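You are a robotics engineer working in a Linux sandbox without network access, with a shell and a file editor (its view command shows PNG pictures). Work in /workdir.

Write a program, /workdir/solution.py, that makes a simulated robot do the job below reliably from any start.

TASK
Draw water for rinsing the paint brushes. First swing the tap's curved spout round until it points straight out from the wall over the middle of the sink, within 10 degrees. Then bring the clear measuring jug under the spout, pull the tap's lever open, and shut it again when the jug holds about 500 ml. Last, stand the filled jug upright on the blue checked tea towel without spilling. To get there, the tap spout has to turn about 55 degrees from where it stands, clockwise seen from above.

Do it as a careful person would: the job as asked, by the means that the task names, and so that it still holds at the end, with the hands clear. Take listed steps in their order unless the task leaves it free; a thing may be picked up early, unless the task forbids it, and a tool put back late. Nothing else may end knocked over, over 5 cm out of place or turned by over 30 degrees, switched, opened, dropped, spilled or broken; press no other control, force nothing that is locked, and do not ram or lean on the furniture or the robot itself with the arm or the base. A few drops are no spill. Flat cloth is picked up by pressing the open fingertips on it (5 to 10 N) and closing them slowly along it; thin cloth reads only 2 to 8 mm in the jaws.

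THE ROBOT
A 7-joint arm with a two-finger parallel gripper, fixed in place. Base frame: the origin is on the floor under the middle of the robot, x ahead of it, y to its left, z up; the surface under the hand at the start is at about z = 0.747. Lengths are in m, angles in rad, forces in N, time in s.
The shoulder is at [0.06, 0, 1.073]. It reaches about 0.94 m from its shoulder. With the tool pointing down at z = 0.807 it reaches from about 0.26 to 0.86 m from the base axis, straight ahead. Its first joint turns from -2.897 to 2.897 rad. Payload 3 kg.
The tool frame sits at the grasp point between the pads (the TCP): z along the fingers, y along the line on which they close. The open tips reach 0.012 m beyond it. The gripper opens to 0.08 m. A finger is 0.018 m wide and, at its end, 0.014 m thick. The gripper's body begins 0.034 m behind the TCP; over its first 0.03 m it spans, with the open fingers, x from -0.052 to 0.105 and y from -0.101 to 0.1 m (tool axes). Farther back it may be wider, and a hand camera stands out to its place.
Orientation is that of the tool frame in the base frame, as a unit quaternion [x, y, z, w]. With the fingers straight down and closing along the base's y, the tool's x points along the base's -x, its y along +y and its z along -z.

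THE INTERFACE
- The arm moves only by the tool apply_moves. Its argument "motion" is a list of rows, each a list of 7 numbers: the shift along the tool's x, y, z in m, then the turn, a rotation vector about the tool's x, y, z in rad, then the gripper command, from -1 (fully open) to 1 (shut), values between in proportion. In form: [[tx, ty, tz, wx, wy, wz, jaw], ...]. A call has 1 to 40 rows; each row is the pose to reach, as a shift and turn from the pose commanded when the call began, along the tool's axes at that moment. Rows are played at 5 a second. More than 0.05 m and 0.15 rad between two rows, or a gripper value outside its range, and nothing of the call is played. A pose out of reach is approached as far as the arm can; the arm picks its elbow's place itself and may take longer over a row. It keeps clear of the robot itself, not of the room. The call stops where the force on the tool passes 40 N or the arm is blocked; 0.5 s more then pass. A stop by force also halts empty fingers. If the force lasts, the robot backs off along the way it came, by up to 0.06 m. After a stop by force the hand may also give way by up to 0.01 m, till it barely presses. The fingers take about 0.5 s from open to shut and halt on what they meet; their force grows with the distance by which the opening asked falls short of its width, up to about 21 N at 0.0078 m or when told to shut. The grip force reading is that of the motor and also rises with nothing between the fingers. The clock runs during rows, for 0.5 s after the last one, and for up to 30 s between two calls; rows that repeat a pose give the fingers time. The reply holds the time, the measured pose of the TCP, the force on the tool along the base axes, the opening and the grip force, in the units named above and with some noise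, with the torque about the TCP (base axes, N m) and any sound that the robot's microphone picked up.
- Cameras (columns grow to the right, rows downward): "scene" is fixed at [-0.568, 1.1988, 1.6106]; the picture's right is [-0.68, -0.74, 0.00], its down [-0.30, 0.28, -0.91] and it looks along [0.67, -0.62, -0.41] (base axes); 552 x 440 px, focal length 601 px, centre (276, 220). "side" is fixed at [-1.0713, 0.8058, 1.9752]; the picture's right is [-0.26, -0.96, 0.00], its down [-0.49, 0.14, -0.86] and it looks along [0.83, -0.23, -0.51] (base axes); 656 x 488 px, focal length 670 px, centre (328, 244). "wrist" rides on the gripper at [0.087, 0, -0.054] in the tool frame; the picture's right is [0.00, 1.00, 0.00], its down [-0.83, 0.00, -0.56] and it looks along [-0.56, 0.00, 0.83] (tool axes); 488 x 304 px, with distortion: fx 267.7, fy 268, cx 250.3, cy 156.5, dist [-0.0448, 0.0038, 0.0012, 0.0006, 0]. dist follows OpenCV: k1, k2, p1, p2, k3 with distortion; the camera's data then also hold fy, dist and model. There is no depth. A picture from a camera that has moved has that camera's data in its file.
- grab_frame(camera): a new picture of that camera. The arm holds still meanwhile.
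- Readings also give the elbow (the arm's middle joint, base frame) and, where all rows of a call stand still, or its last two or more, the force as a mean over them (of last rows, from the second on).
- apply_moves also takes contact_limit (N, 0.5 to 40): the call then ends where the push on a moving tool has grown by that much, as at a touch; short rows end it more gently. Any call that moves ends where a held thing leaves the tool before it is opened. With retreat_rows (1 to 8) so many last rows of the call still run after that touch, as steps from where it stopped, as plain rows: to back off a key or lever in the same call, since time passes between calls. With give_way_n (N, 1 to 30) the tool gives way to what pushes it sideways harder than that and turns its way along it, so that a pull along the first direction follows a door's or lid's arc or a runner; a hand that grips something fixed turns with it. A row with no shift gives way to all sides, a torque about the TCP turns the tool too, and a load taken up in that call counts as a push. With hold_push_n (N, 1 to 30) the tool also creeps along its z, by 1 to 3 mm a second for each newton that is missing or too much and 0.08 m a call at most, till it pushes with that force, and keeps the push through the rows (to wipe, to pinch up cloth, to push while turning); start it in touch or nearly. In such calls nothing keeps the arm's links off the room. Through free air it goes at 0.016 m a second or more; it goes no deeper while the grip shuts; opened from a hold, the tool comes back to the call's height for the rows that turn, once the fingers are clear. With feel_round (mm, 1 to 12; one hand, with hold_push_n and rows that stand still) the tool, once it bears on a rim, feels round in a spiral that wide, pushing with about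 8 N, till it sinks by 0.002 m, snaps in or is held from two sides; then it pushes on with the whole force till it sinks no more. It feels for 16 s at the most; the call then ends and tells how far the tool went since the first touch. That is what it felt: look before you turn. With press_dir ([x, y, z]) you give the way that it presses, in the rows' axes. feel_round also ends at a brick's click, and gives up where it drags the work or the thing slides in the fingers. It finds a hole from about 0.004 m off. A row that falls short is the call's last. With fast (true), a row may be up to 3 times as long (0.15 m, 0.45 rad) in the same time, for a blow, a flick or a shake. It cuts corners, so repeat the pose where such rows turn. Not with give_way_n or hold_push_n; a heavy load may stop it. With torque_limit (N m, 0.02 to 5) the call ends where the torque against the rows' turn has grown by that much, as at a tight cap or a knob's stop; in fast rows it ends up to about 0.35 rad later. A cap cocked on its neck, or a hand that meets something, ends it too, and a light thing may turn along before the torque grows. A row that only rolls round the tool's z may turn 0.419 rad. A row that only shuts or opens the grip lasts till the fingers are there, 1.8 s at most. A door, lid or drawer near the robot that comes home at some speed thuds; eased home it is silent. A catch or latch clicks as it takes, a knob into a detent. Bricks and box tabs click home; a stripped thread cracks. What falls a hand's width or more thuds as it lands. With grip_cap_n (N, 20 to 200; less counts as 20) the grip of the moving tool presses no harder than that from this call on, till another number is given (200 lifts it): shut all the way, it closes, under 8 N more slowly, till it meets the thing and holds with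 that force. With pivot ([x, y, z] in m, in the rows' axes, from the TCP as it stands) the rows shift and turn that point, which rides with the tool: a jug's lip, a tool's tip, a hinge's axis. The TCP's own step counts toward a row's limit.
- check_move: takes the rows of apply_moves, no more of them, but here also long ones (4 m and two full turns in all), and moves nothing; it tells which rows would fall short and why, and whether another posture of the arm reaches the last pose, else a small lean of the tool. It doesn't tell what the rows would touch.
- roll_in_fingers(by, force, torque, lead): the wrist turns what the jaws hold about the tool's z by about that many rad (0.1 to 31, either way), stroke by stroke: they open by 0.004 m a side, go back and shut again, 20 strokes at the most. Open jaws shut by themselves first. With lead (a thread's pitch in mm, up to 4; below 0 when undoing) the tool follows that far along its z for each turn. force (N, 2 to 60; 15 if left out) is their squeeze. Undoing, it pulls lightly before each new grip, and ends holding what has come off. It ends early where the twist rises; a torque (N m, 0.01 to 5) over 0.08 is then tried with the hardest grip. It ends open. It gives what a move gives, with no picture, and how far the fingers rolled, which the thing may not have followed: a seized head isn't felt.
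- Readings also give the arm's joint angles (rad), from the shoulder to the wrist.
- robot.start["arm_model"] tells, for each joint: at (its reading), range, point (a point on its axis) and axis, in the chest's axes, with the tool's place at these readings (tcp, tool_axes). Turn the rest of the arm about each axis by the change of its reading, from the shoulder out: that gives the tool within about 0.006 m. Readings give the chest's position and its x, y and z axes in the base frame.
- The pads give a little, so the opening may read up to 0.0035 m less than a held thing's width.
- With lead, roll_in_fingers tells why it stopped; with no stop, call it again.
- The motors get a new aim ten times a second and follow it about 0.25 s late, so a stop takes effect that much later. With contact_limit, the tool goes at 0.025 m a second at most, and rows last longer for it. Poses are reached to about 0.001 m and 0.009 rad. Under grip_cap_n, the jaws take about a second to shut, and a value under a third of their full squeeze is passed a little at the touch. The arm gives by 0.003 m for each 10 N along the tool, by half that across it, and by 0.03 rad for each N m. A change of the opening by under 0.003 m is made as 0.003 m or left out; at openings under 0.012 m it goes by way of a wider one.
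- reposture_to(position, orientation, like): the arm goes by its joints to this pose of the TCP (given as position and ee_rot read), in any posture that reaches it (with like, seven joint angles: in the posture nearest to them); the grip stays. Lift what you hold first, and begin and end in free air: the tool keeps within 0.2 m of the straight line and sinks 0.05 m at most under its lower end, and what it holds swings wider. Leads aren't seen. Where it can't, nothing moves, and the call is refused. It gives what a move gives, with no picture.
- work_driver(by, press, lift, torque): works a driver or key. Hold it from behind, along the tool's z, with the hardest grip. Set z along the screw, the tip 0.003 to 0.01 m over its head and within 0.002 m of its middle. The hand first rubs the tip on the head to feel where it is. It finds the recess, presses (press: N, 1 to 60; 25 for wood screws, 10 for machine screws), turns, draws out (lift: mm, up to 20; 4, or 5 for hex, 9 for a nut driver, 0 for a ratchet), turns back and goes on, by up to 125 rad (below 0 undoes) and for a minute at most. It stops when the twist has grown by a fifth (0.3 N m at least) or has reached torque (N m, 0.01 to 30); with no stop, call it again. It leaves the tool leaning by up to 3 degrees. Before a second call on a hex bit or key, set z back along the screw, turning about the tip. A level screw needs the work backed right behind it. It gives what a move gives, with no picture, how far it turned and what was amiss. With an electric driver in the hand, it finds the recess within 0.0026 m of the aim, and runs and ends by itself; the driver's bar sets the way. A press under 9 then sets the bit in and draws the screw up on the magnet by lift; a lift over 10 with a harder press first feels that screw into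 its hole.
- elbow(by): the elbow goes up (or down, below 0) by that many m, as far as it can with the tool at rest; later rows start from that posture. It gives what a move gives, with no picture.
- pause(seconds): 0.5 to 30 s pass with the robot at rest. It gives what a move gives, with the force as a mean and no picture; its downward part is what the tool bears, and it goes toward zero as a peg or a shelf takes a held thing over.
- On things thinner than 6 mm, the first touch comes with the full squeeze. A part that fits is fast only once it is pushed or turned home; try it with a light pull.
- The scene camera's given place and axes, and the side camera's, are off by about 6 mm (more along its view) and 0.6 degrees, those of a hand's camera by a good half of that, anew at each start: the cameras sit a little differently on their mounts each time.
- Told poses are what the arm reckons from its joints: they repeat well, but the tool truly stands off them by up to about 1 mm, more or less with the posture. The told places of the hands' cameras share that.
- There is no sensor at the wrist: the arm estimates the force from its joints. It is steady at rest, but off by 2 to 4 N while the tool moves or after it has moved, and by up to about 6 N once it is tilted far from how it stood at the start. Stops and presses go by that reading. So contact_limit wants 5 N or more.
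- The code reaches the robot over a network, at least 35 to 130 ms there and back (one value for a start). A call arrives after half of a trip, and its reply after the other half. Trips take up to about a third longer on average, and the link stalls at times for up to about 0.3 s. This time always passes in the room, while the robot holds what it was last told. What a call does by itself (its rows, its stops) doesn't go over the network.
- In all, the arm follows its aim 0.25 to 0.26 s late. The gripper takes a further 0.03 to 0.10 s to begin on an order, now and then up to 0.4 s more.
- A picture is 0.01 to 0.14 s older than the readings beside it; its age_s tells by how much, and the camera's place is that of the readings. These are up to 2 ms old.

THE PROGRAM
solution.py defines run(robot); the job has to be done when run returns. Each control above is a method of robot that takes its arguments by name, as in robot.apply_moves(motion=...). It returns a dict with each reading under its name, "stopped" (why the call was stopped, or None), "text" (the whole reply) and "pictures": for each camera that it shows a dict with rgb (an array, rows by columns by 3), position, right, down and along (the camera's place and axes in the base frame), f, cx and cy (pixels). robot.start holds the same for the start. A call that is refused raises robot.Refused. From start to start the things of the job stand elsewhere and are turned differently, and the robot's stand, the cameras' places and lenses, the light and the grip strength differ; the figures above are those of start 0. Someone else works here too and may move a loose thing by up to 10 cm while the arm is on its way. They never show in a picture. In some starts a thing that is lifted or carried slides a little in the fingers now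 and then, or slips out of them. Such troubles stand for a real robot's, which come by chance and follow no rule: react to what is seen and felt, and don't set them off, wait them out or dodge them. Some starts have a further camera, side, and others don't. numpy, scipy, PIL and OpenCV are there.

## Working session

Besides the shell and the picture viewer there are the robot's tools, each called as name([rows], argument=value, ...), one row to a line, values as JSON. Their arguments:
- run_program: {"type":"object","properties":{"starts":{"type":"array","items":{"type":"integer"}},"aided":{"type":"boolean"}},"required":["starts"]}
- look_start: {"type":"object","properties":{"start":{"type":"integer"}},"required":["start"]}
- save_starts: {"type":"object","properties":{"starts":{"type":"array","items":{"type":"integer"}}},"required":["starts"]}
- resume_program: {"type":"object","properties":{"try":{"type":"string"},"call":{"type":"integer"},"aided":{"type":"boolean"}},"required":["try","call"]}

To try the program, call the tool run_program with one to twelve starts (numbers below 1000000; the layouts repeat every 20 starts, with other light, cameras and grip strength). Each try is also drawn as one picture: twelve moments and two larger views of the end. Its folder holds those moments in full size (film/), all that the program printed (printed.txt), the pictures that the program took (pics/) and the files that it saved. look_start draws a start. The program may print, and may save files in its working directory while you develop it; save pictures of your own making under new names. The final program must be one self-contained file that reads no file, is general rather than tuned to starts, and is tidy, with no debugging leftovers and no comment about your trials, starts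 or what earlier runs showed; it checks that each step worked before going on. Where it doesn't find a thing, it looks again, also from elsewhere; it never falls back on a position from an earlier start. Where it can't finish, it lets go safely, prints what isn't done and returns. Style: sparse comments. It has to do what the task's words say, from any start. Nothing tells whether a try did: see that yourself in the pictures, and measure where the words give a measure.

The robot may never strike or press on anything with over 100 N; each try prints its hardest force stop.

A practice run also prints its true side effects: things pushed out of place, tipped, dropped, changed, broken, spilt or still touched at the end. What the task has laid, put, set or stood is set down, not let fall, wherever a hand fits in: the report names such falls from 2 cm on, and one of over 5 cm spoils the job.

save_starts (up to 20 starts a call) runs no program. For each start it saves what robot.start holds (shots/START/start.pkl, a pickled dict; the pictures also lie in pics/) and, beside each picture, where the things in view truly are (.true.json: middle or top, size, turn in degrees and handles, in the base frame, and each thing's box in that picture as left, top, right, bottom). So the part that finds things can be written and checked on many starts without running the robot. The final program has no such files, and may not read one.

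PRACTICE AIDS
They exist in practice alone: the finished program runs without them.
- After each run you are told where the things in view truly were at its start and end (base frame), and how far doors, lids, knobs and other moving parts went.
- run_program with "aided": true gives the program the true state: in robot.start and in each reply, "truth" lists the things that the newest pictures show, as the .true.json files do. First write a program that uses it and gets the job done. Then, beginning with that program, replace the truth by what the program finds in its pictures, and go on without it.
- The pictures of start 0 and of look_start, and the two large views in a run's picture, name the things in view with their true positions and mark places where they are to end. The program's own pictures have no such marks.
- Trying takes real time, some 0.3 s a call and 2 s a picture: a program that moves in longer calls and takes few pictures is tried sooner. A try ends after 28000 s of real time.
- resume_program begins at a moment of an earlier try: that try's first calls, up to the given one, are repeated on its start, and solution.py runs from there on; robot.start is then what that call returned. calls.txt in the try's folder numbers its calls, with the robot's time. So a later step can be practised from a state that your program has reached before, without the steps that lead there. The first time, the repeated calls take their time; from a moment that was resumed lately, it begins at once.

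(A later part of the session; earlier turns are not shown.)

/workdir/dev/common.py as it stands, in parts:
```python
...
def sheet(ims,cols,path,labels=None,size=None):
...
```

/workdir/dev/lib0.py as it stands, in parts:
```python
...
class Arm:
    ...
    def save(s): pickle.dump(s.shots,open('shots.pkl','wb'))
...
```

View /tmp/a043.png

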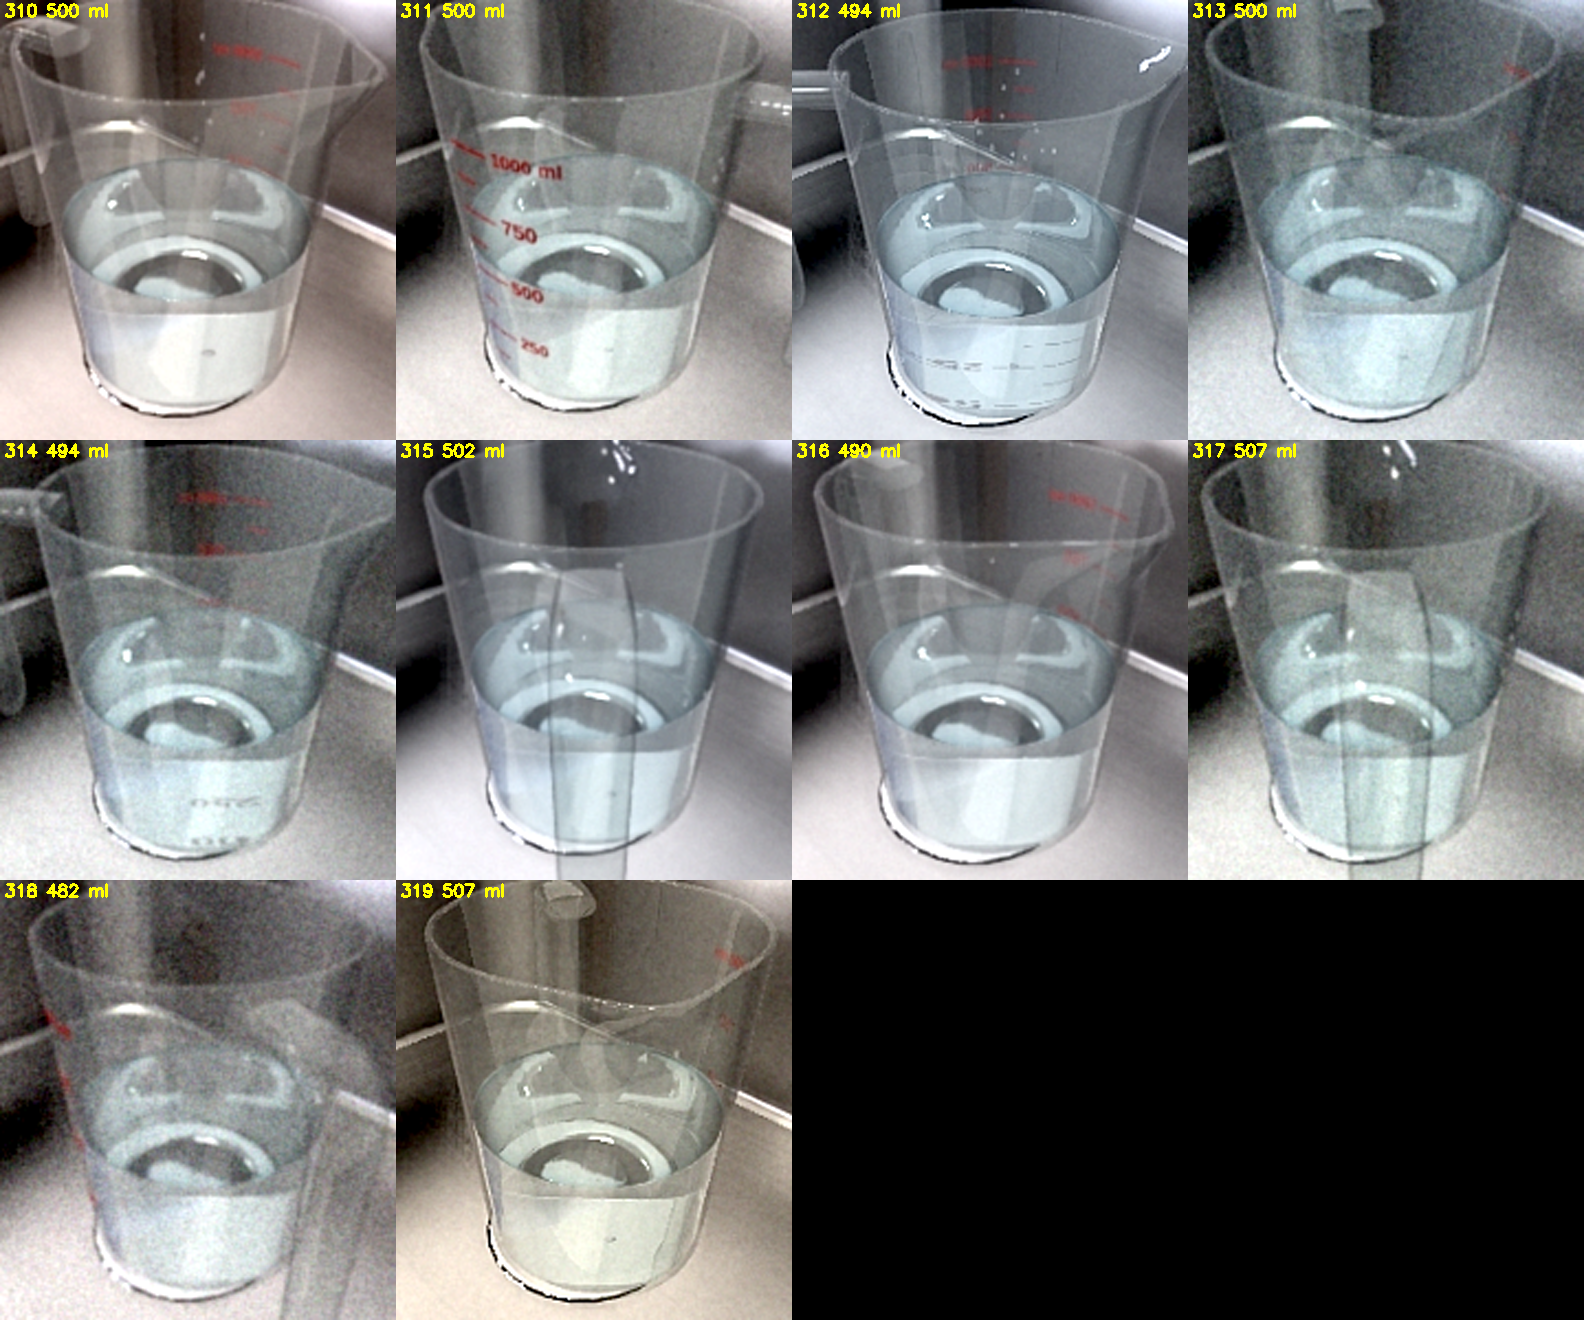

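```bash
cd /workdir/dev; python3 - <<'E'
from common import *
ims=[];lab=[]
for r,s,ks in (('043',310,[127,129,131]),('043',317,[118,121,None]),('043',318,[114,116,None])):
    d='../runs/%s_start%d'%(r,s)
    g=[int(l.split()[0]) for l in open(d+'/calls.txt') if l.split()[-1]=='grab_frame']
    fs=sorted(f for f in glob.glob(d+'/pics/*.png') if not os.path.basename(f).startswith('000'))
    m=dict(zip(g,fs))
    ks=[k for k in ks if k]; ks+= [k for k in g if k>ks[-1]][:0]
    if len(ks)<3: ks.append([k for k in g if k>ks[-1]][2])
    for k in ks: ims.append(np.array(Image.open(m[k]).convert('RGB'))[::-1,::-1].copy()); lab.append('%d call %d'%(s,k))
for r,s,k0 in (('042',304,60),('042',307,59),('043',316,60)):
    d='../runs/%s_start%d'%(r,s)
    g=[int(l.split()[0]) for l in open(d+'/calls.txt') if l.split()[-1]=='grab_frame']
    fs=sorted(f for f in glob.glob(d+'/pics/*.png') if not os.path.basename(f).startswith('000'))
    m=dict(zip(g,fs)); b=[k for k in g if 40<k<k0]
    for k in (b[0],b[-3],b[-2]): ims.append(np.array(Image.open(m[k]).convert('RGB'))[::-1,::-1].copy()); lab.append('%d call %d'%(s,k))
sheet(ims,3,'/tmp/a.png',lab,size=(390,243))
E
```

```text
(no output)
```

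View /tmp/a.png

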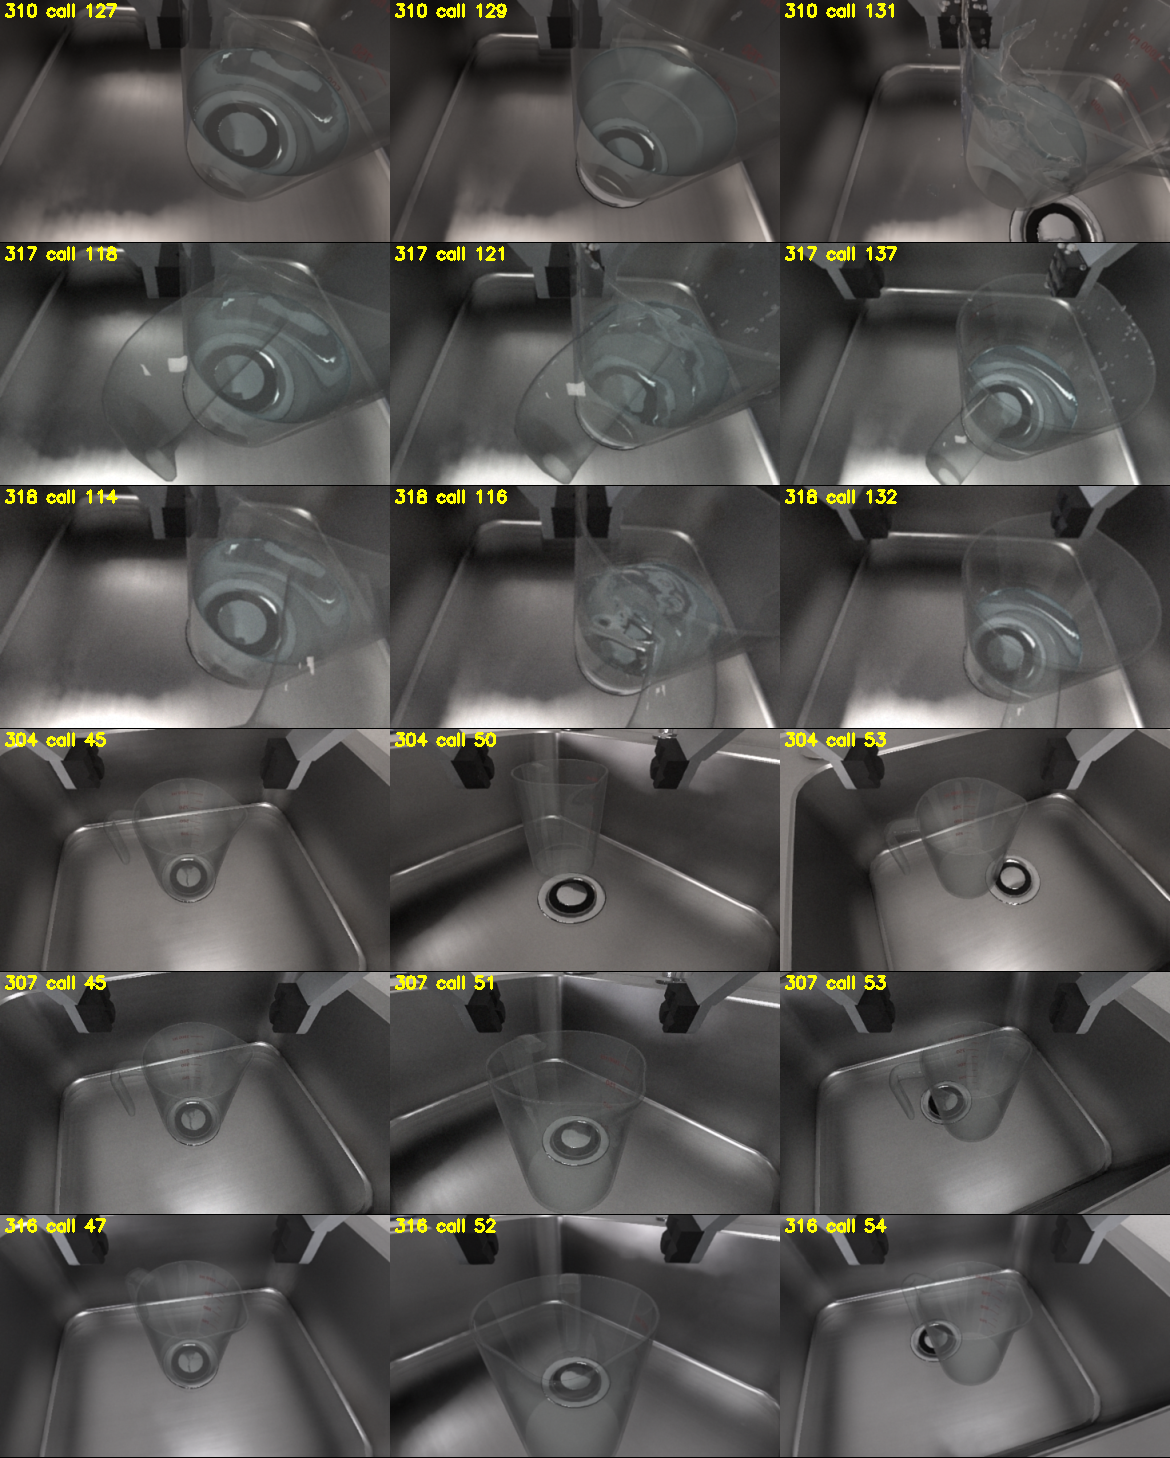

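```bash
cd /workdir; cmp solution.py dev/final_v3.py && echo same; wc -l solution.py; ls runs | tail -25; for s in 310 317 318; do d=$(ls -d runs/*_start$s | tail -1); echo "== $d"; ls $d; ls $d/film; ls $d/pics | grep png | tail -8; cat $d/printed.txt; done
```

```text
same
1243 solution.py
041_start203
041_start204
041_start33
041_start39
041_start47
042_start300
042_start301
042_start302
042_start303
042_start304
042_start305
042_start306
042_start307
042_start308
042_start309
043_start310
043_start311
043_start312
043_start313
043_start314
043_start315
043_start316
043_start317
043_start318
043_start319
== runs/043_start310
calls.txt
film
film.png
pics
printed.txt
solution.py
00_0s.png
01_13s.png
02_30s.png
03_48s.png
04_70s.png
05_86s.png
06_110s.png
07_130s.png
08_156s.png
09_188s.png
10_222s.png
11_251s.png
182_wrist.png
185_wrist.png
187_wrist.png
196_wrist.png
198_wrist.png
200_wrist.png
203_wrist.png
205_wrist.png
Done: the jug stands on the towel with 500 ml, the spout is 0 degrees off straight.
== runs/043_start317
calls.txt
film
film.png
pics
printed.txt
solution.py
00_0s.png
01_13s.png
02_29s.png
03_47s.png
04_67s.png
05_85s.png
06_97s.png
07_115s.png
08_143s.png
09_170s.png
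10_204s.png
11_231s.png
176_wrist.png
178_wrist.png
180_wrist.png
188_wrist.png
190_wrist.png
193_wrist.png
195_wrist.png
197_wrist.png
Done: the jug stands on the towel with 507 ml, the spout is 1 degrees off straight.
== runs/043_start318
calls.txt
film
film.png
pics
printed.txt
solution.py
00_0s.png
01_11s.png
02_27s.png
03_48s.png
04_65s.png
05_86s.png
06_98s.png
07_118s.png
08_143s.png
09_170s.png
10_190s.png
11_218s.png
168_wrist.png
170_wrist.png
172_wrist.png
181_wrist.png
183_wrist.png
186_wrist.png
188_wrist.png
190_wrist.png
Done: the jug stands on the towel with 482 ml, the spout is 0 degrees off straight.
```

```bash
cd /workdir; python3 - <<'E'
from PIL import Image, ImageDraw
import glob
rows=[]
for s in (310,317,318,311):
    fs=sorted(glob.glob(f'runs/043_start{s}/pics/*_wrist.png'))[-3:]
    rows.append([(s,f) for f in fs])
W,H=Image.open(rows[0][0][1]).size
k=1.3
w,h=int(W*k),int(H*k)
M=Image.new('RGB',(3*w,4*h))
for i,r in enumerate(rows):
    for j,(s,f) in enumerate(r):
        im=Image.open(f).convert('RGB').resize((w,h),Image.LANCZOS)
        ImageDraw.Draw(im).text((4,4),f'{s} {f.split("/")[-1]}',fill=(255,0,0))
        M.paste(im,(j*w,i*h))
M.save('/tmp/endcheck.png')
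E
cat runs/043_start311/printed.txt; grep -n "^def \|^class \|    def " solution.py
```

```text
Done: the jug stands on the towel with 500 ml, the spout is 0 degrees off straight.
35:def level_dir(angle):
39:def bearing_of(vector):
43:def turn(vector):
47:def turn_vector(rotation):
51:def wrap(angle):
55:def unit(v):
61:def sample(image, pixels):
69:class Picture:
72:    def __init__(self, raw):
86:    def move(self, shift, rotation):
90:    def pixel(self, points):
93:    def pixel_of_ray(self, ray):
103:    def slopes(self, blur):
112:    def trace(self, outline):
119:    def agreement(self, outline, blur=1.0):
126:    def snap(self, outline, reach):
139:def fit(pictures, outline_of, guess, spread, reaches):
145:        def misfit(p):
156:def join(*outlines):
160:def placed(outline, shift, yaw=0.0):
165:def segment(start, end, count):
171:def ring(radius, z, angles):
175:def rounded_box(near, far, half, corner, z, gap):
187:def sink_outline(gap):
191:def tube(line, eye, radius, radius_y=None):
200:def spout_point(swing, bend):
206:def spout_line(swing):
212:def lever_line(tilt):
217:def jug_radius(z):
221:def jug_sides(feet, eye, count):
231:def jug_rim(count, lip=1.0):
237:def jug_body(feet, eye, yaw=None, count=36):
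245:def jug_handle(foot, yaw, eye):
253:def grid(*ranges):
257:def mask_fingers(picture, pose, opening):
267:def find_mount_error(raw, pose, opening):
294:def search_sink(pictures):
320:def tube_match(picture, line, radius, margin):
326:def find_swing(pictures):
334:def tipped_about_pads(outline, picture, tip):
341:def fit_bench(pictures, swing=None):
346:    def outline_of(p, picture):
367:def find_lever(picture):
374:def in_basin(points):
379:def standing_places(xs, ys):
388:def jug_match(picture, feet, count=48, blur=1.0):
396:def find_jug(picture, near=None, radius=0.13):
416:def find_handle(pictures, foot):
432:def fit_jug(picture, foot, yaw):
436:def pad_is_veiled(picture, pose):
444:def find_towel(picture):
461:def find_bottle(pictures):
474:def find_volume(picture, foot):
509:class Unfinished(Exception):
513:def hand(heading, lean=0.0):
518:def viewpoint(target, heading, dip, distance):
525:def shifted(pose, shift):
529:def backed(pose, distance):
533:def compose(frame, pose):
537:def inverse(pose):
541:def upright(foot, bearing):
545:def spout_grip(swing):
549:def lever_grip(tilt):
554:def lever_push(tilt):
561:def rim_grip(side, lean):
568:def between(start, end, step, sweep=0.12):
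577:def through(poses, step, sweep=0.12):
581:class Room:
584:    def __init__(self):
588:    def put(self, name, centres, radius):
591:    def put_spout(self, *swings):
594:    def put_jug(self, foot, yaw):
599:    def clearance(self, pose, opening=WIDE, ignore=()):
609:    def clearance_of_balls(self, centres, radii):
615:class Arm:
618:    def __init__(self, robot, room):
630:    def measured(self):
633:    def to_base(self, pose):
636:    def to_work(self, pose):
640:    def pose(self):
644:    def shoulder(self):
648:    def opening(self):
652:    def clock(self):
655:    def forward(self, joints):
664:    def clearance(self, joints, opening=WIDE, ignore=()):
673:    def posture(self, pose):
692:    def shoot(self, camera="wrist"):
696:    def develop(self, shot):
706:    def look(self, camera="wrist"):
709:    def correct(self, shift, yaw, tip=np.eye(3)):
713:    def arrived(self, goal):
721:    def follow(self, poses, jaw=None, **options):
733:    def move(self, *poses, step=0.04, sweep=0.12, jaw=None, **options):
736:    def set_jaw(self, opening, rows=3):
739:    def wait(self, seconds):
742:    def swing_to(self, pose, joints):
751:    def find_way(self, pose, goal):
755:        def room_on(*postures):
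771:    def rise(self):
781:    def travel(self, pose):
813:class Job:
814:    def __init__(self, robot):
824:    def go_and_shoot(self, target, heading, dip, distance):
832:    def view(self, *view):
835:    def view_of(self, place, dip, distance):
838:    def facing(self, place):
844:    def find_bench(self):
860:    def measure_tap(self):
876:    def see_spout(self):
885:    def swing_spout(self, goal=0.0):
905:    def check_spout(self):
911:    def see_jug(self, picture, near, radius=0.13):
924:    def survey(self):
940:    def locate_jug(self):
950:    def locate_towel(self):
966:    def routes(self, bearing, goal):
968:        def way_out(side):
980:    def open_side(self, place):
983:    def plan_move(self, goal, leans, leeway):
1003:    def askew(self, bearing):
1006:    def take_jug(self, bearing, hold):
1027:    def holding(self):
1031:    def held_pose(self):
1034:    def pinched_deep(self):
1037:    def carry(self, stops, may_regrip):
1051:    def steady_jug(self, way_back):
1065:    def set_down(self):
1078:    def let_go(self):
1087:    def bring_jug(self, find_place, tolerance):
1107:    def bring_under_spout(self):
1111:    def bring_to_towel(self):
1112:        def find_place():
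1121:    def work_lever(self, *stages):
1142:    def shut_lever(self, when=0.0):
1158:    def watch_level(self):
1176:    def settled_volume(self):
1194:    def fill(self):
1216:    def check_all(self):
1220:    def give_up(self):
1228:def run(robot):
```

View /tmp/endcheck.png

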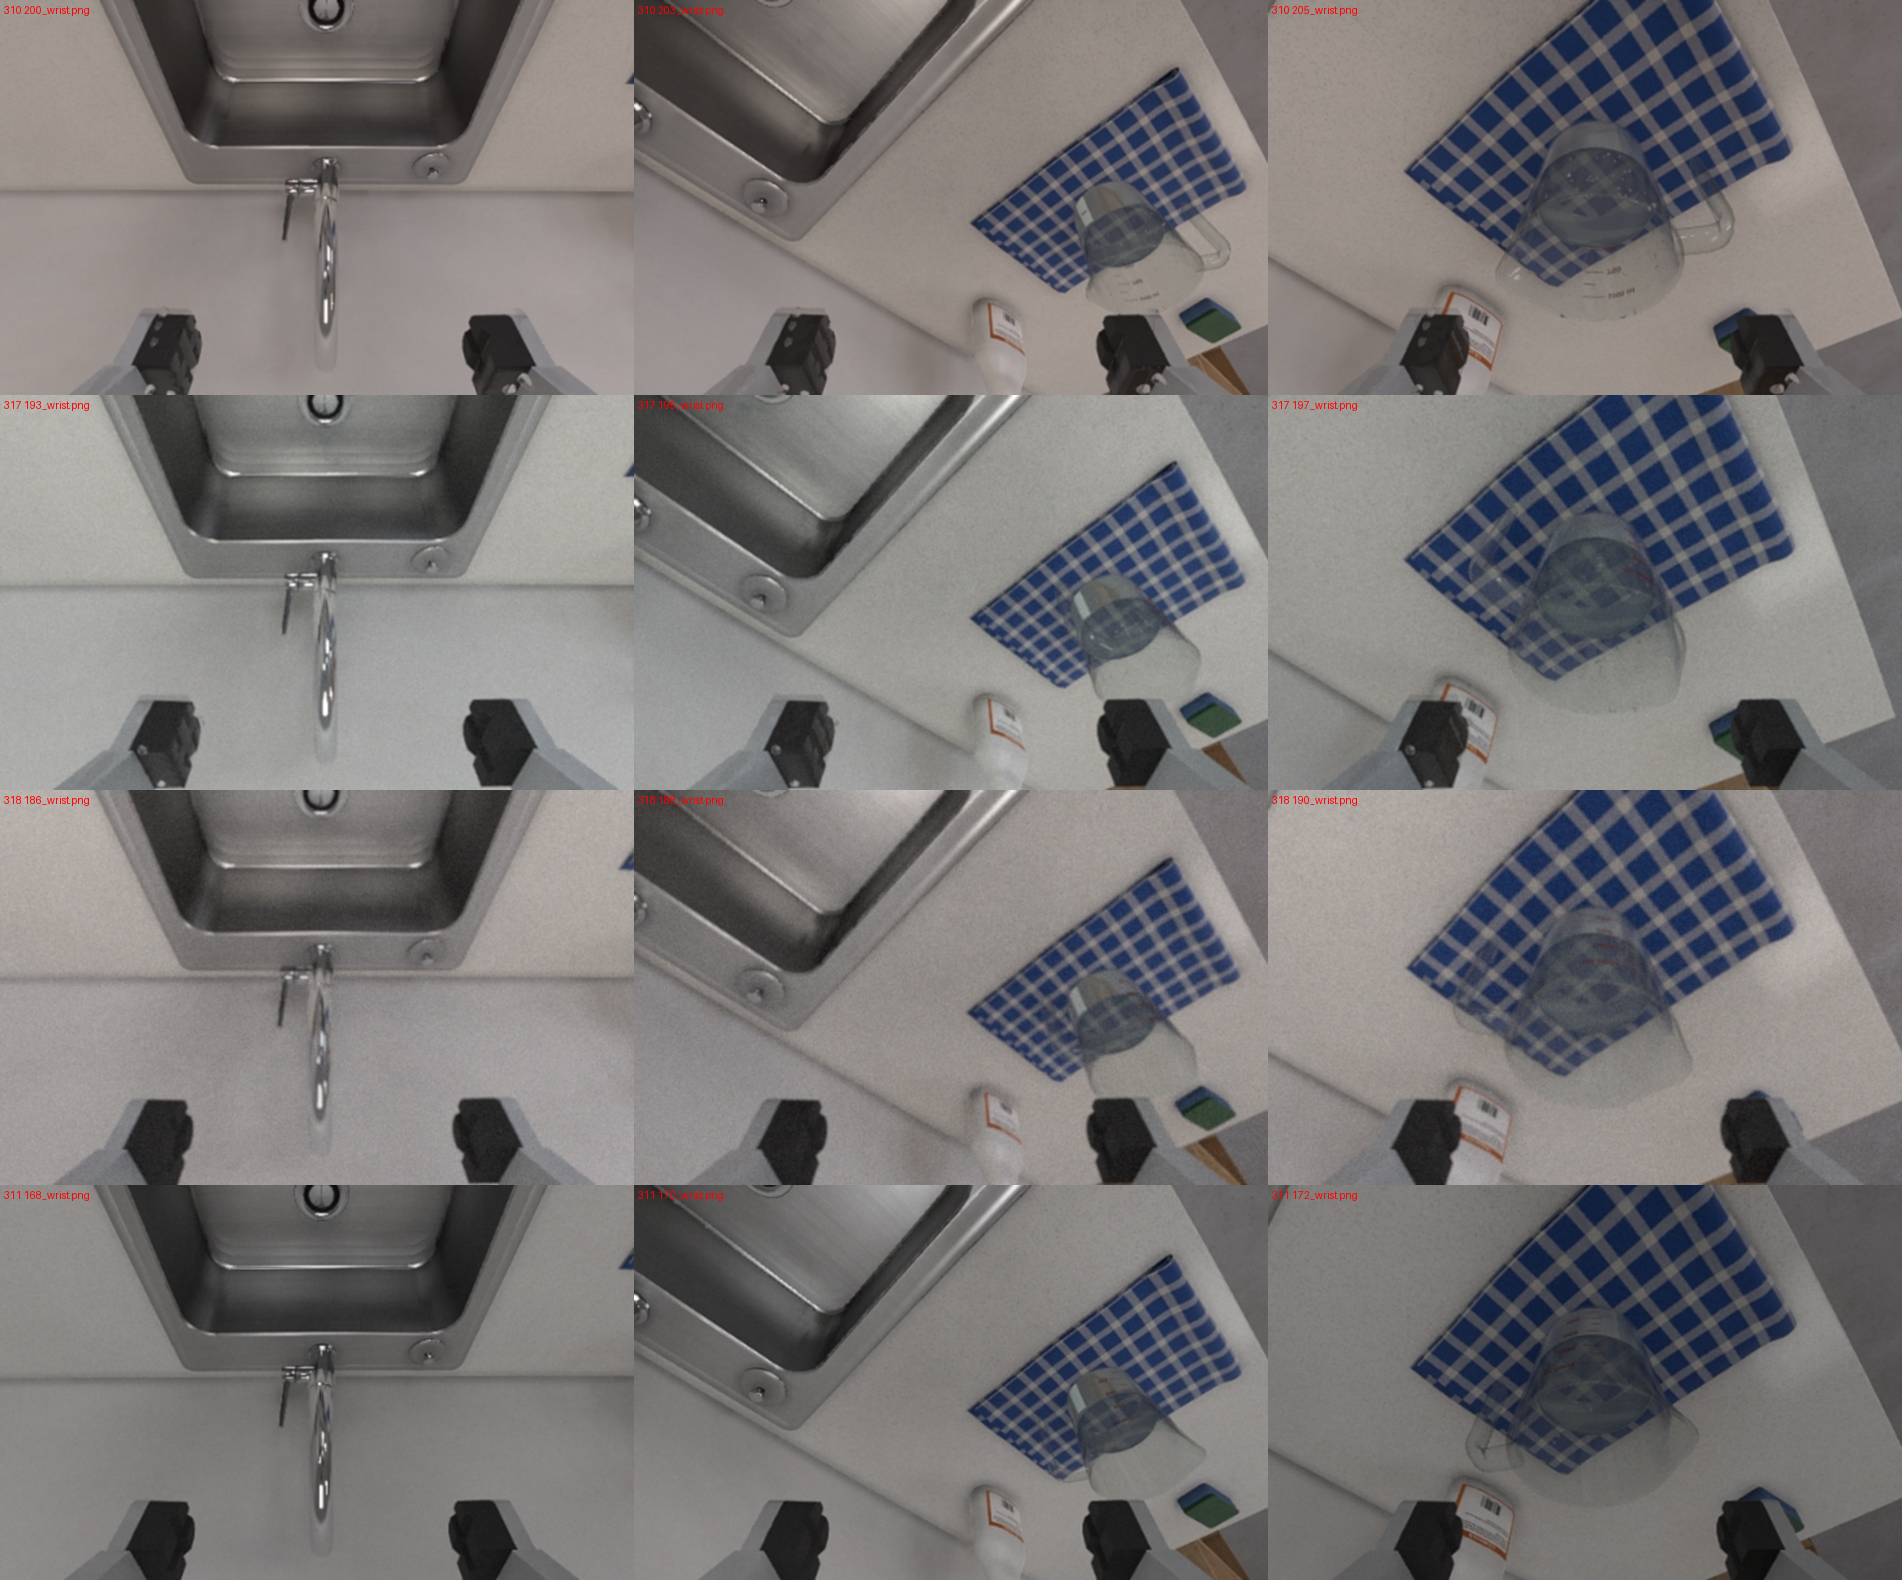

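```bash
cd /workdir; python3 - <<'E'
from PIL import Image, ImageDraw, ImageOps
import glob
M=Image.new('RGB',(4*480,2*560))
for i,s in enumerate((310,317,318,311)):
    fs=sorted(glob.glob(f'runs/043_start{s}/pics/*_wrist.png'))[-2:]
    for j,(f,box) in enumerate(zip(fs,((325,125,445,265),(185,80,335,255)))):
        im=ImageOps.autocontrast(Image.open(f).convert('RGB').crop(box),cutoff=0.5).resize((480,560),Image.LANCZOS)
        ImageDraw.Draw(im).text((4,4),f'{s} {f.split("/")[-1]}',fill=(255,0,0))
        M.paste(im,(i*480,j*560))
M.save('/tmp/endzoom.png')
E
sed -n 1,125p solution.py; sed -n 215,245p solution.py; sed -n 470,508p solution.py; cat runs/043_start310/pics/205_wrist.json
```

```text
"""Draw about 500 ml of water into the measuring jug and stand the jug on the tea towel.

Planning is done in the bench frame: origin on the worktop under the tap's axis,
x toward the wall, y to the left, z up. A pose is a pair (position, rotation matrix).
"""
from contextlib import suppress

import cv2
import numpy as np
from numpy import cos, pi, radians, sin
from numpy.linalg import norm
from scipy.optimize import least_squares
from scipy.spatial.transform import Rotation
from scipy.stats import theilslopes

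X, Y, Z = np.eye(3)

# Shapes of the fittings, the jug and the hand, in metres.
WORKTOP_HEIGHT = 0.91
WALL_X, FRONT_X = 0.07, -0.555
SINK_EDGE = (-0.459, 0.050, 0.268, 0.015)  # near x, far x, half width, corner radius
BASIN_EDGE = (-0.419, -0.052, 0.230, 0.045)
DRAIN, DRAIN_RADIUS = np.array([-0.197, 0.0, -0.17]), 0.030
SPOUT_BEND, SPOUT_RISE, OUTLET_Z, SPOUT_RADIUS = 0.095, 0.257, 0.21, 0.011
LEVER_HUB, LEVER_GRIP, LEVER_RADIUS = np.array([0.0, -0.058, 0.052]), np.array([0.0, -0.065, 0.138]), 0.005
JUG_HEIGHT, JUG_FOOT, JUG_RIM, JUG_WALL = 0.145, 0.05, 0.06, 0.002
SCALE_Z, SCALE_ML = (0.003, 0.0355, 0.0665, 0.094, 0.12), (0, 250, 500, 750, 1000)
PAD_SIDE, PAD_THICK, PAD_TIP, PAD_ROOT = 0.009, 0.009, 0.0088, -0.009
CAMERA_AT, CAMERA_DIP = np.array([0.087, 0.0, -0.054]), radians(55.8)
PADS_IN_CAMERA = np.array([0.0, 0.03, 0.096])
HANDLE = ((0.062, 0.131), (0.08, 0.131), (0.093, 0.125), (0.0995, 0.11), (0.0995, 0.085),
          (0.0985, 0.06), (0.0965, 0.035))


def level_dir(angle):
    return np.stack([cos(angle), sin(angle), np.zeros_like(angle)], -1)


def bearing_of(vector):
    return np.arctan2(vector[..., 1], vector[..., 0])


def turn(vector):
    return Rotation.from_rotvec(vector).as_matrix()


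def turn_vector(rotation):
    return Rotation.from_matrix(rotation).as_rotvec()


def wrap(angle):
    return (angle + pi) % (2 * pi) - pi


def unit(v):
    return v / (norm(v, axis=-1, keepdims=True) + 1e-12)


# ---------------------------------------------------------------- pictures

def sample(image, pixels):
    """Bilinear values of an image at pixel positions of any shape."""
    flat = np.clip(pixels.reshape(-1, 2) - 0.5, -9, 9999).astype(np.float32)
    grid = np.pad(flat, ((0, -len(flat) % 512), (0, 0))).reshape(-1, 512, 2)
    values = cv2.remap(image, grid, None, cv2.INTER_LINEAR)
    return values.reshape(grid.size // 2, -1)[:len(flat)].reshape(pixels.shape[:-1] + image.shape[2:])


class Picture:
    """A picture with its camera model and its brightness slopes."""

    def __init__(self, raw):
        self.rgb = np.asarray(raw["rgb"], np.float32)
        self.eye = np.array(raw["position"], float)
        self.axes = Rotation.from_matrix(np.array([raw["right"], raw["down"], raw["along"]]).T).as_matrix()
        self.focal = np.array([raw["f"], raw.get("fy", raw["f"])])
        self.centre = np.array([raw["cx"], raw["cy"]])
        self.lens = raw.get("dist", np.zeros(5))
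        self.free = np.zeros(self.rgb.shape[:2], np.float32)
        self.free[3:-3, 3:-3] = 1
        self.grey = self.rgb.mean(2)
        blue = np.log(cv2.GaussianBlur(self.rgb, (0, 0), 0.8) + 5) @ [-1, 0, 1]
        self.blue = np.float32(blue - np.median(blue))
        self._slopes = {}

    def move(self, shift, rotation):
        self.eye, self.axes = shift + rotation @ self.eye, rotation @ self.axes
        return self

    def pixel(self, points):
        return self.pixel_of_ray((points - self.eye) @ self.axes)

    def pixel_of_ray(self, ray):
        depth = np.maximum(ray[..., 2], 1e-3)
        x, y = np.clip(ray[..., 0] / depth, -2, 2), np.clip(ray[..., 1] / depth, -2, 2)
        k1, k2, p1, p2, k3 = self.lens
        r2 = x * x + y * y
        gain = 1 + r2 * (k1 + r2 * (k2 + r2 * k3)) + 1e3 * (ray[..., 2] < 1e-3)
        flat = np.stack([x * gain + 2 * p1 * x * y + p2 * (r2 + 2 * x * x),
                         y * gain + 2 * p2 * x * y + p1 * (r2 + 2 * y * y)], -1)
        return self.centre + self.focal * flat

    def slopes(self, blur):
        """The brightness gradient in units of the picture's own grain."""
        if blur not in self._slopes:
            smooth = cv2.GaussianBlur(self.grey, (0, 0), blur)
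            slope = np.dstack(np.gradient(smooth)[::-1])
            grain = 2.5 * np.percentile(norm(slope, axis=2), 30) + 0.15
            self._slopes[blur] = (slope / grain * self.free[..., None]).astype(np.float32)
        return self._slopes[blur]

    def trace(self, outline):
        """Pixels and unit normals of an outline, given as points and tangents."""
        points, tangents = outline
        pixels = self.pixel(points)
        along = unit(self.pixel(points + 1e-3 * tangents) - pixels)
        return pixels, along[..., ::-1] * [1, -1]

    def agreement(self, outline, blur=1.0):
        """For each point, 1 where an edge runs along the outline, about 0 on blank or cluttered ground."""
        pixels, normals = self.trace(outline)
        slope = sample(self.slopes(blur), pixels)
        power = (slope ** 2).sum(-1)
        return (2 * (slope * normals).sum(-1) ** 2 - power) / (power + 1)



def jug_radius(z):
    return JUG_FOOT + (JUG_RIM - JUG_FOOT) * z / JUG_HEIGHT


def jug_sides(feet, eye, count):
    offset = eye - feet
    bearing, distance = bearing_of(offset)[..., None], norm(offset[..., :2], axis=-1, keepdims=True)
    spread = np.arccos(np.minimum(1, jug_radius(offset[..., 2:]) / (distance + 1e-9)))
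    z = np.tile(np.linspace(0.015, JUG_HEIGHT - 0.01, count), 2)
    out = level_dir(bearing + spread * np.repeat([1, -1], count))
    return (feet[..., None, :] + jug_radius(z)[:, None] * out + z[:, None] * Z,
            Z + (JUG_RIM - JUG_FOOT) / JUG_HEIGHT * out)


def jug_rim(count, lip=1.0):
    angles = np.linspace(0, 2 * pi, count + 1) + [[0], [0.01]]
    points = (JUG_RIM - 0.0005 + lip * 0.0095 * np.exp(-((angles - pi) / 0.37) ** 2))[..., None] * level_dir(angles)
    return points[0, 1:] + JUG_HEIGHT * Z, unit(points[1, 1:] - points[0, 1:])


def jug_body(feet, eye, yaw=None, count=36):
    """Rim, foot and sides of upright jugs standing at feet; the lip only if yaw is known."""
    rim = jug_rim(count, 0.0) if yaw is None else placed(jug_rim(count), 0, yaw)
    points, tangents = join(rim, ring(JUG_FOOT - 0.001, 0.002, np.linspace(0, 2 * pi, count * 2 // 3, False)))
    points = points + feet[..., None, :]
    return join((points, np.broadcast_to(tangents, points.shape)), jug_sides(feet, eye, count // 3))


def jug_handle(foot, yaw, eye):
    hits = space[votes >= 2]
    return np.median(hits, 0) * [1, 1, 0] if len(hits) >= 5 else None


def find_volume(picture, foot):
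    """Millilitres in the jug, from the height at which the water's tint ends on the near and the far wall."""
    heights = np.arange(0, JUG_HEIGHT, 0.0005)
    around = bearing_of(picture.eye - foot) + np.r_[np.linspace(-1.1, 1.1, 60), np.linspace(2, 2 * pi - 2, 60)]
    wall = foot + (jug_radius(heights) - JUG_WALL)[:, None, None] * level_dir(around) + heights[:, None, None] * Z
    tint = np.float32(np.log(sample(picture.rgb, picture.pixel(wall)) + 5) @ [-1, 0.5, 0.5])
    unmarked = cv2.erode(np.float32(cv2.blur(tint, (3, 3)) > np.median(tint) - 0.09), np.ones((23, 3)))
    step = unmarked * cv2.filter2D(tint, -1, np.r_[np.ones(8), 0, -np.ones(8)][:, None] / 8)
    near, far = (step[:, half].sum(1) / (unmarked[:, half].sum(1) + 10) for half in (slice(60), slice(60, None)))
    high = far.argmax()
    low = np.argmin(near + (np.abs(heights - heights[high] + 0.003) > 0.007))
    if far[high] - near[low] < 0.025:
        return 0.0
    return np.interp((heights[high] + heights[low]) / 2, SCALE_Z, SCALE_ML)


# ---------------------------------------------------------------- the arm

# Hand, camera, sensor box, flange grip, cable and wrist as boxes in the tool frame (low and high corner).
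HAND_BOXES = np.array([
    [[-0.03, -0.102, -0.10], [0.03, 0.102, -0.034]], [[0.0, -0.02, -0.085], [0.106, 0.02, -0.036]],
    [[-0.054, -0.022, -0.085], [0.0, 0.022, -0.036]], [[-0.034, -0.092, -0.145], [0.034, 0.0, -0.10]],
    [[-0.01, 0.0, -0.125], [0.01, 0.102, -0.10]], [[-0.047, -0.047, -0.30], [0.047, 0.047, -0.10]]])
# Wrist and forearm as balls: along the wrist's cross axis, back along the forearm, radius.
LIMB_BALLS = np.array([[-0.02, 0, 0.052], [0.02, 0, 0.052], [0.07, 0, 0.052], [0.085, 0.05, 0.04], [0.085, 0.1, 0.04],
                       [0.085, 0.15, 0.04], [0.04, 0.2, 0.05], [0, 0.25, 0.065], [0, 0.32, 0.065]])
CORNERS = grid([0, 1], [0, 1], [0, 1])
FINGERS_DOWN = np.diag([-1.0, 1.0, -1.0])
WIDE = 0.08
LEVER_HEADING = radians(42)
# Ways round an obstacle: how far back and up, and from which end of the way.
DETOURS = [(back, up, stops) for stops in (slice(0, 1), slice(1, 2), slice(0, 2))
           for back, up in ((0.07, 0.05), (0.0, 0.1), (0.12, 0.0), (0.14, 0.12), (0.05, 0.2))]


{"position": [0.0011, 0.5278, 1.2302], "right": [-0.9944, -0.1059, 0.0035], "down": [-0.0848, 0.8158, 0.5721], "along": [-0.0635, 0.5685, -0.8202], "f": 267.7, "cx": 250.3, "cy": 156.5, "fy": 268.0, "dist": [-0.0448, 0.0038, 0.0012, 0.0006, 0], "model": "radial", "age_s": 0.055}
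```

View /tmp/endzoom.png

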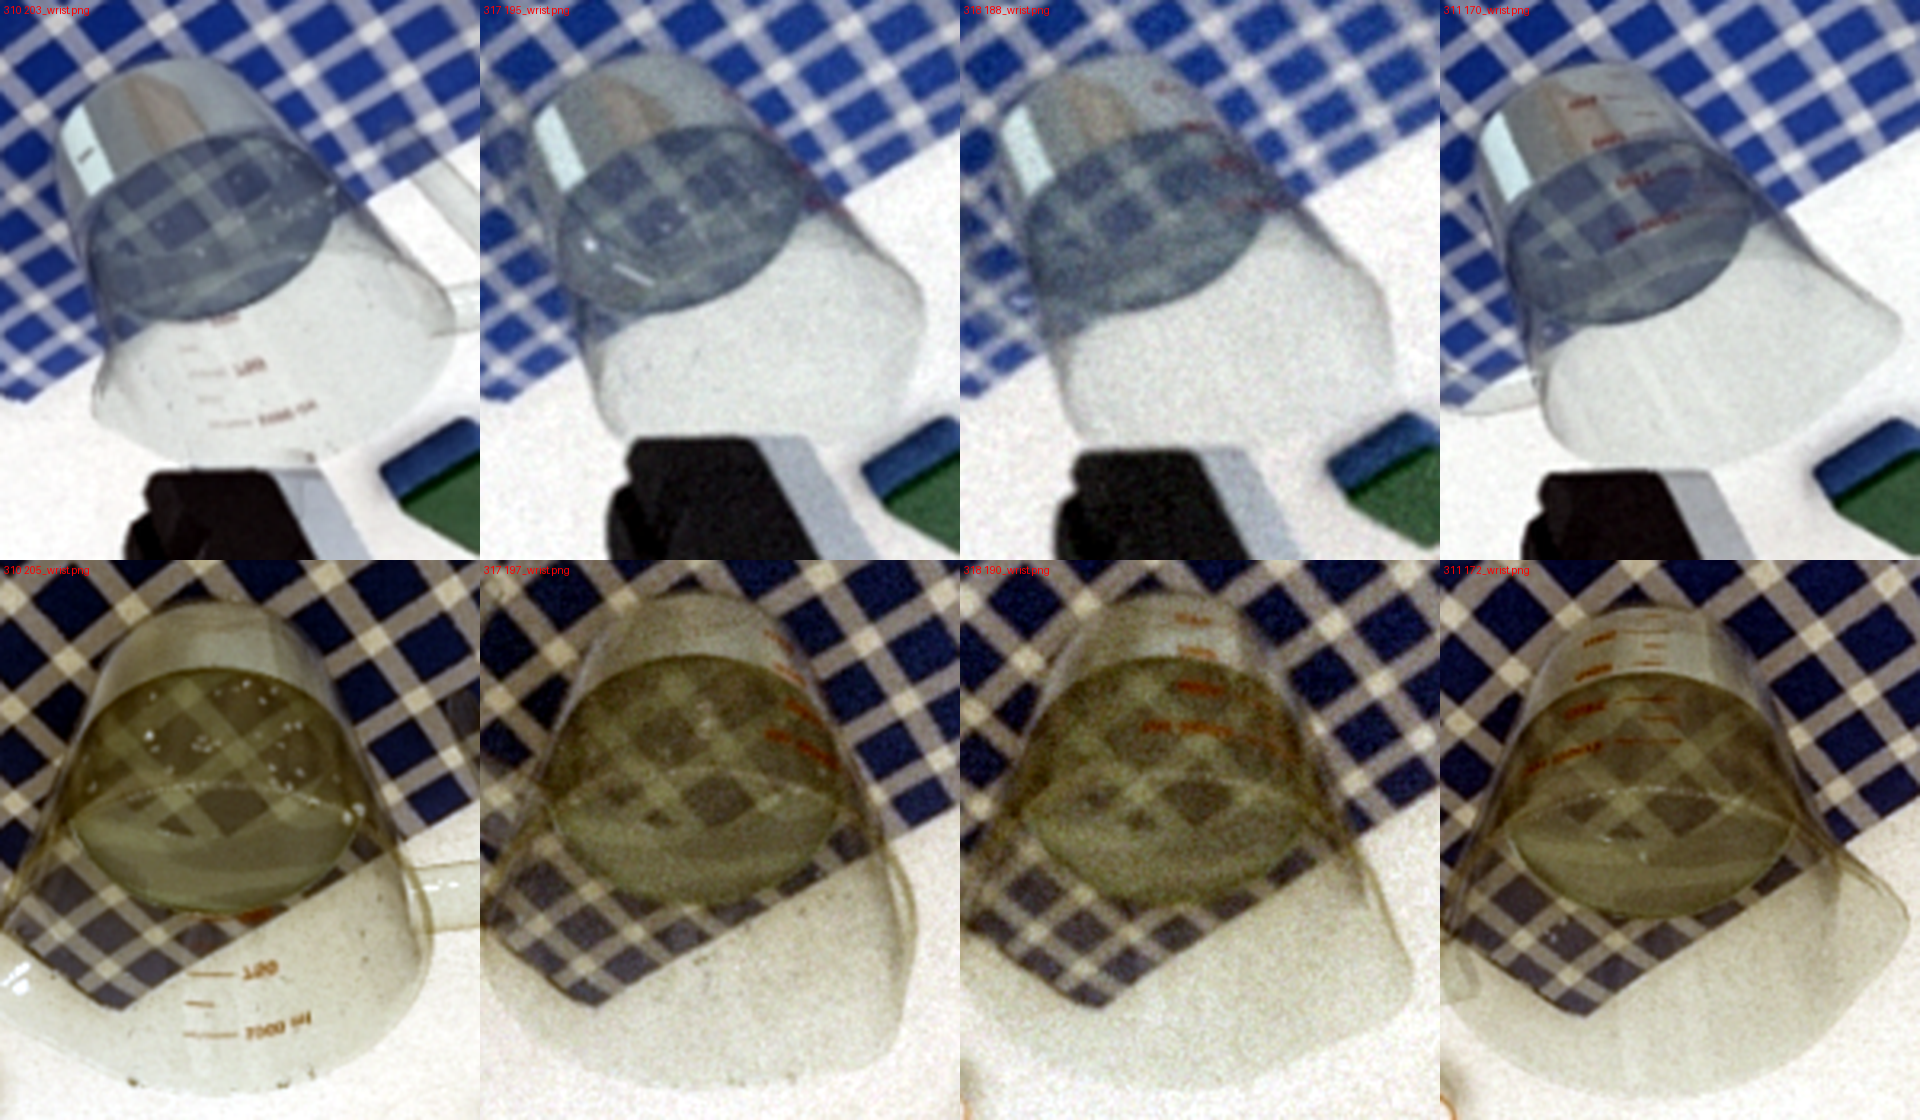

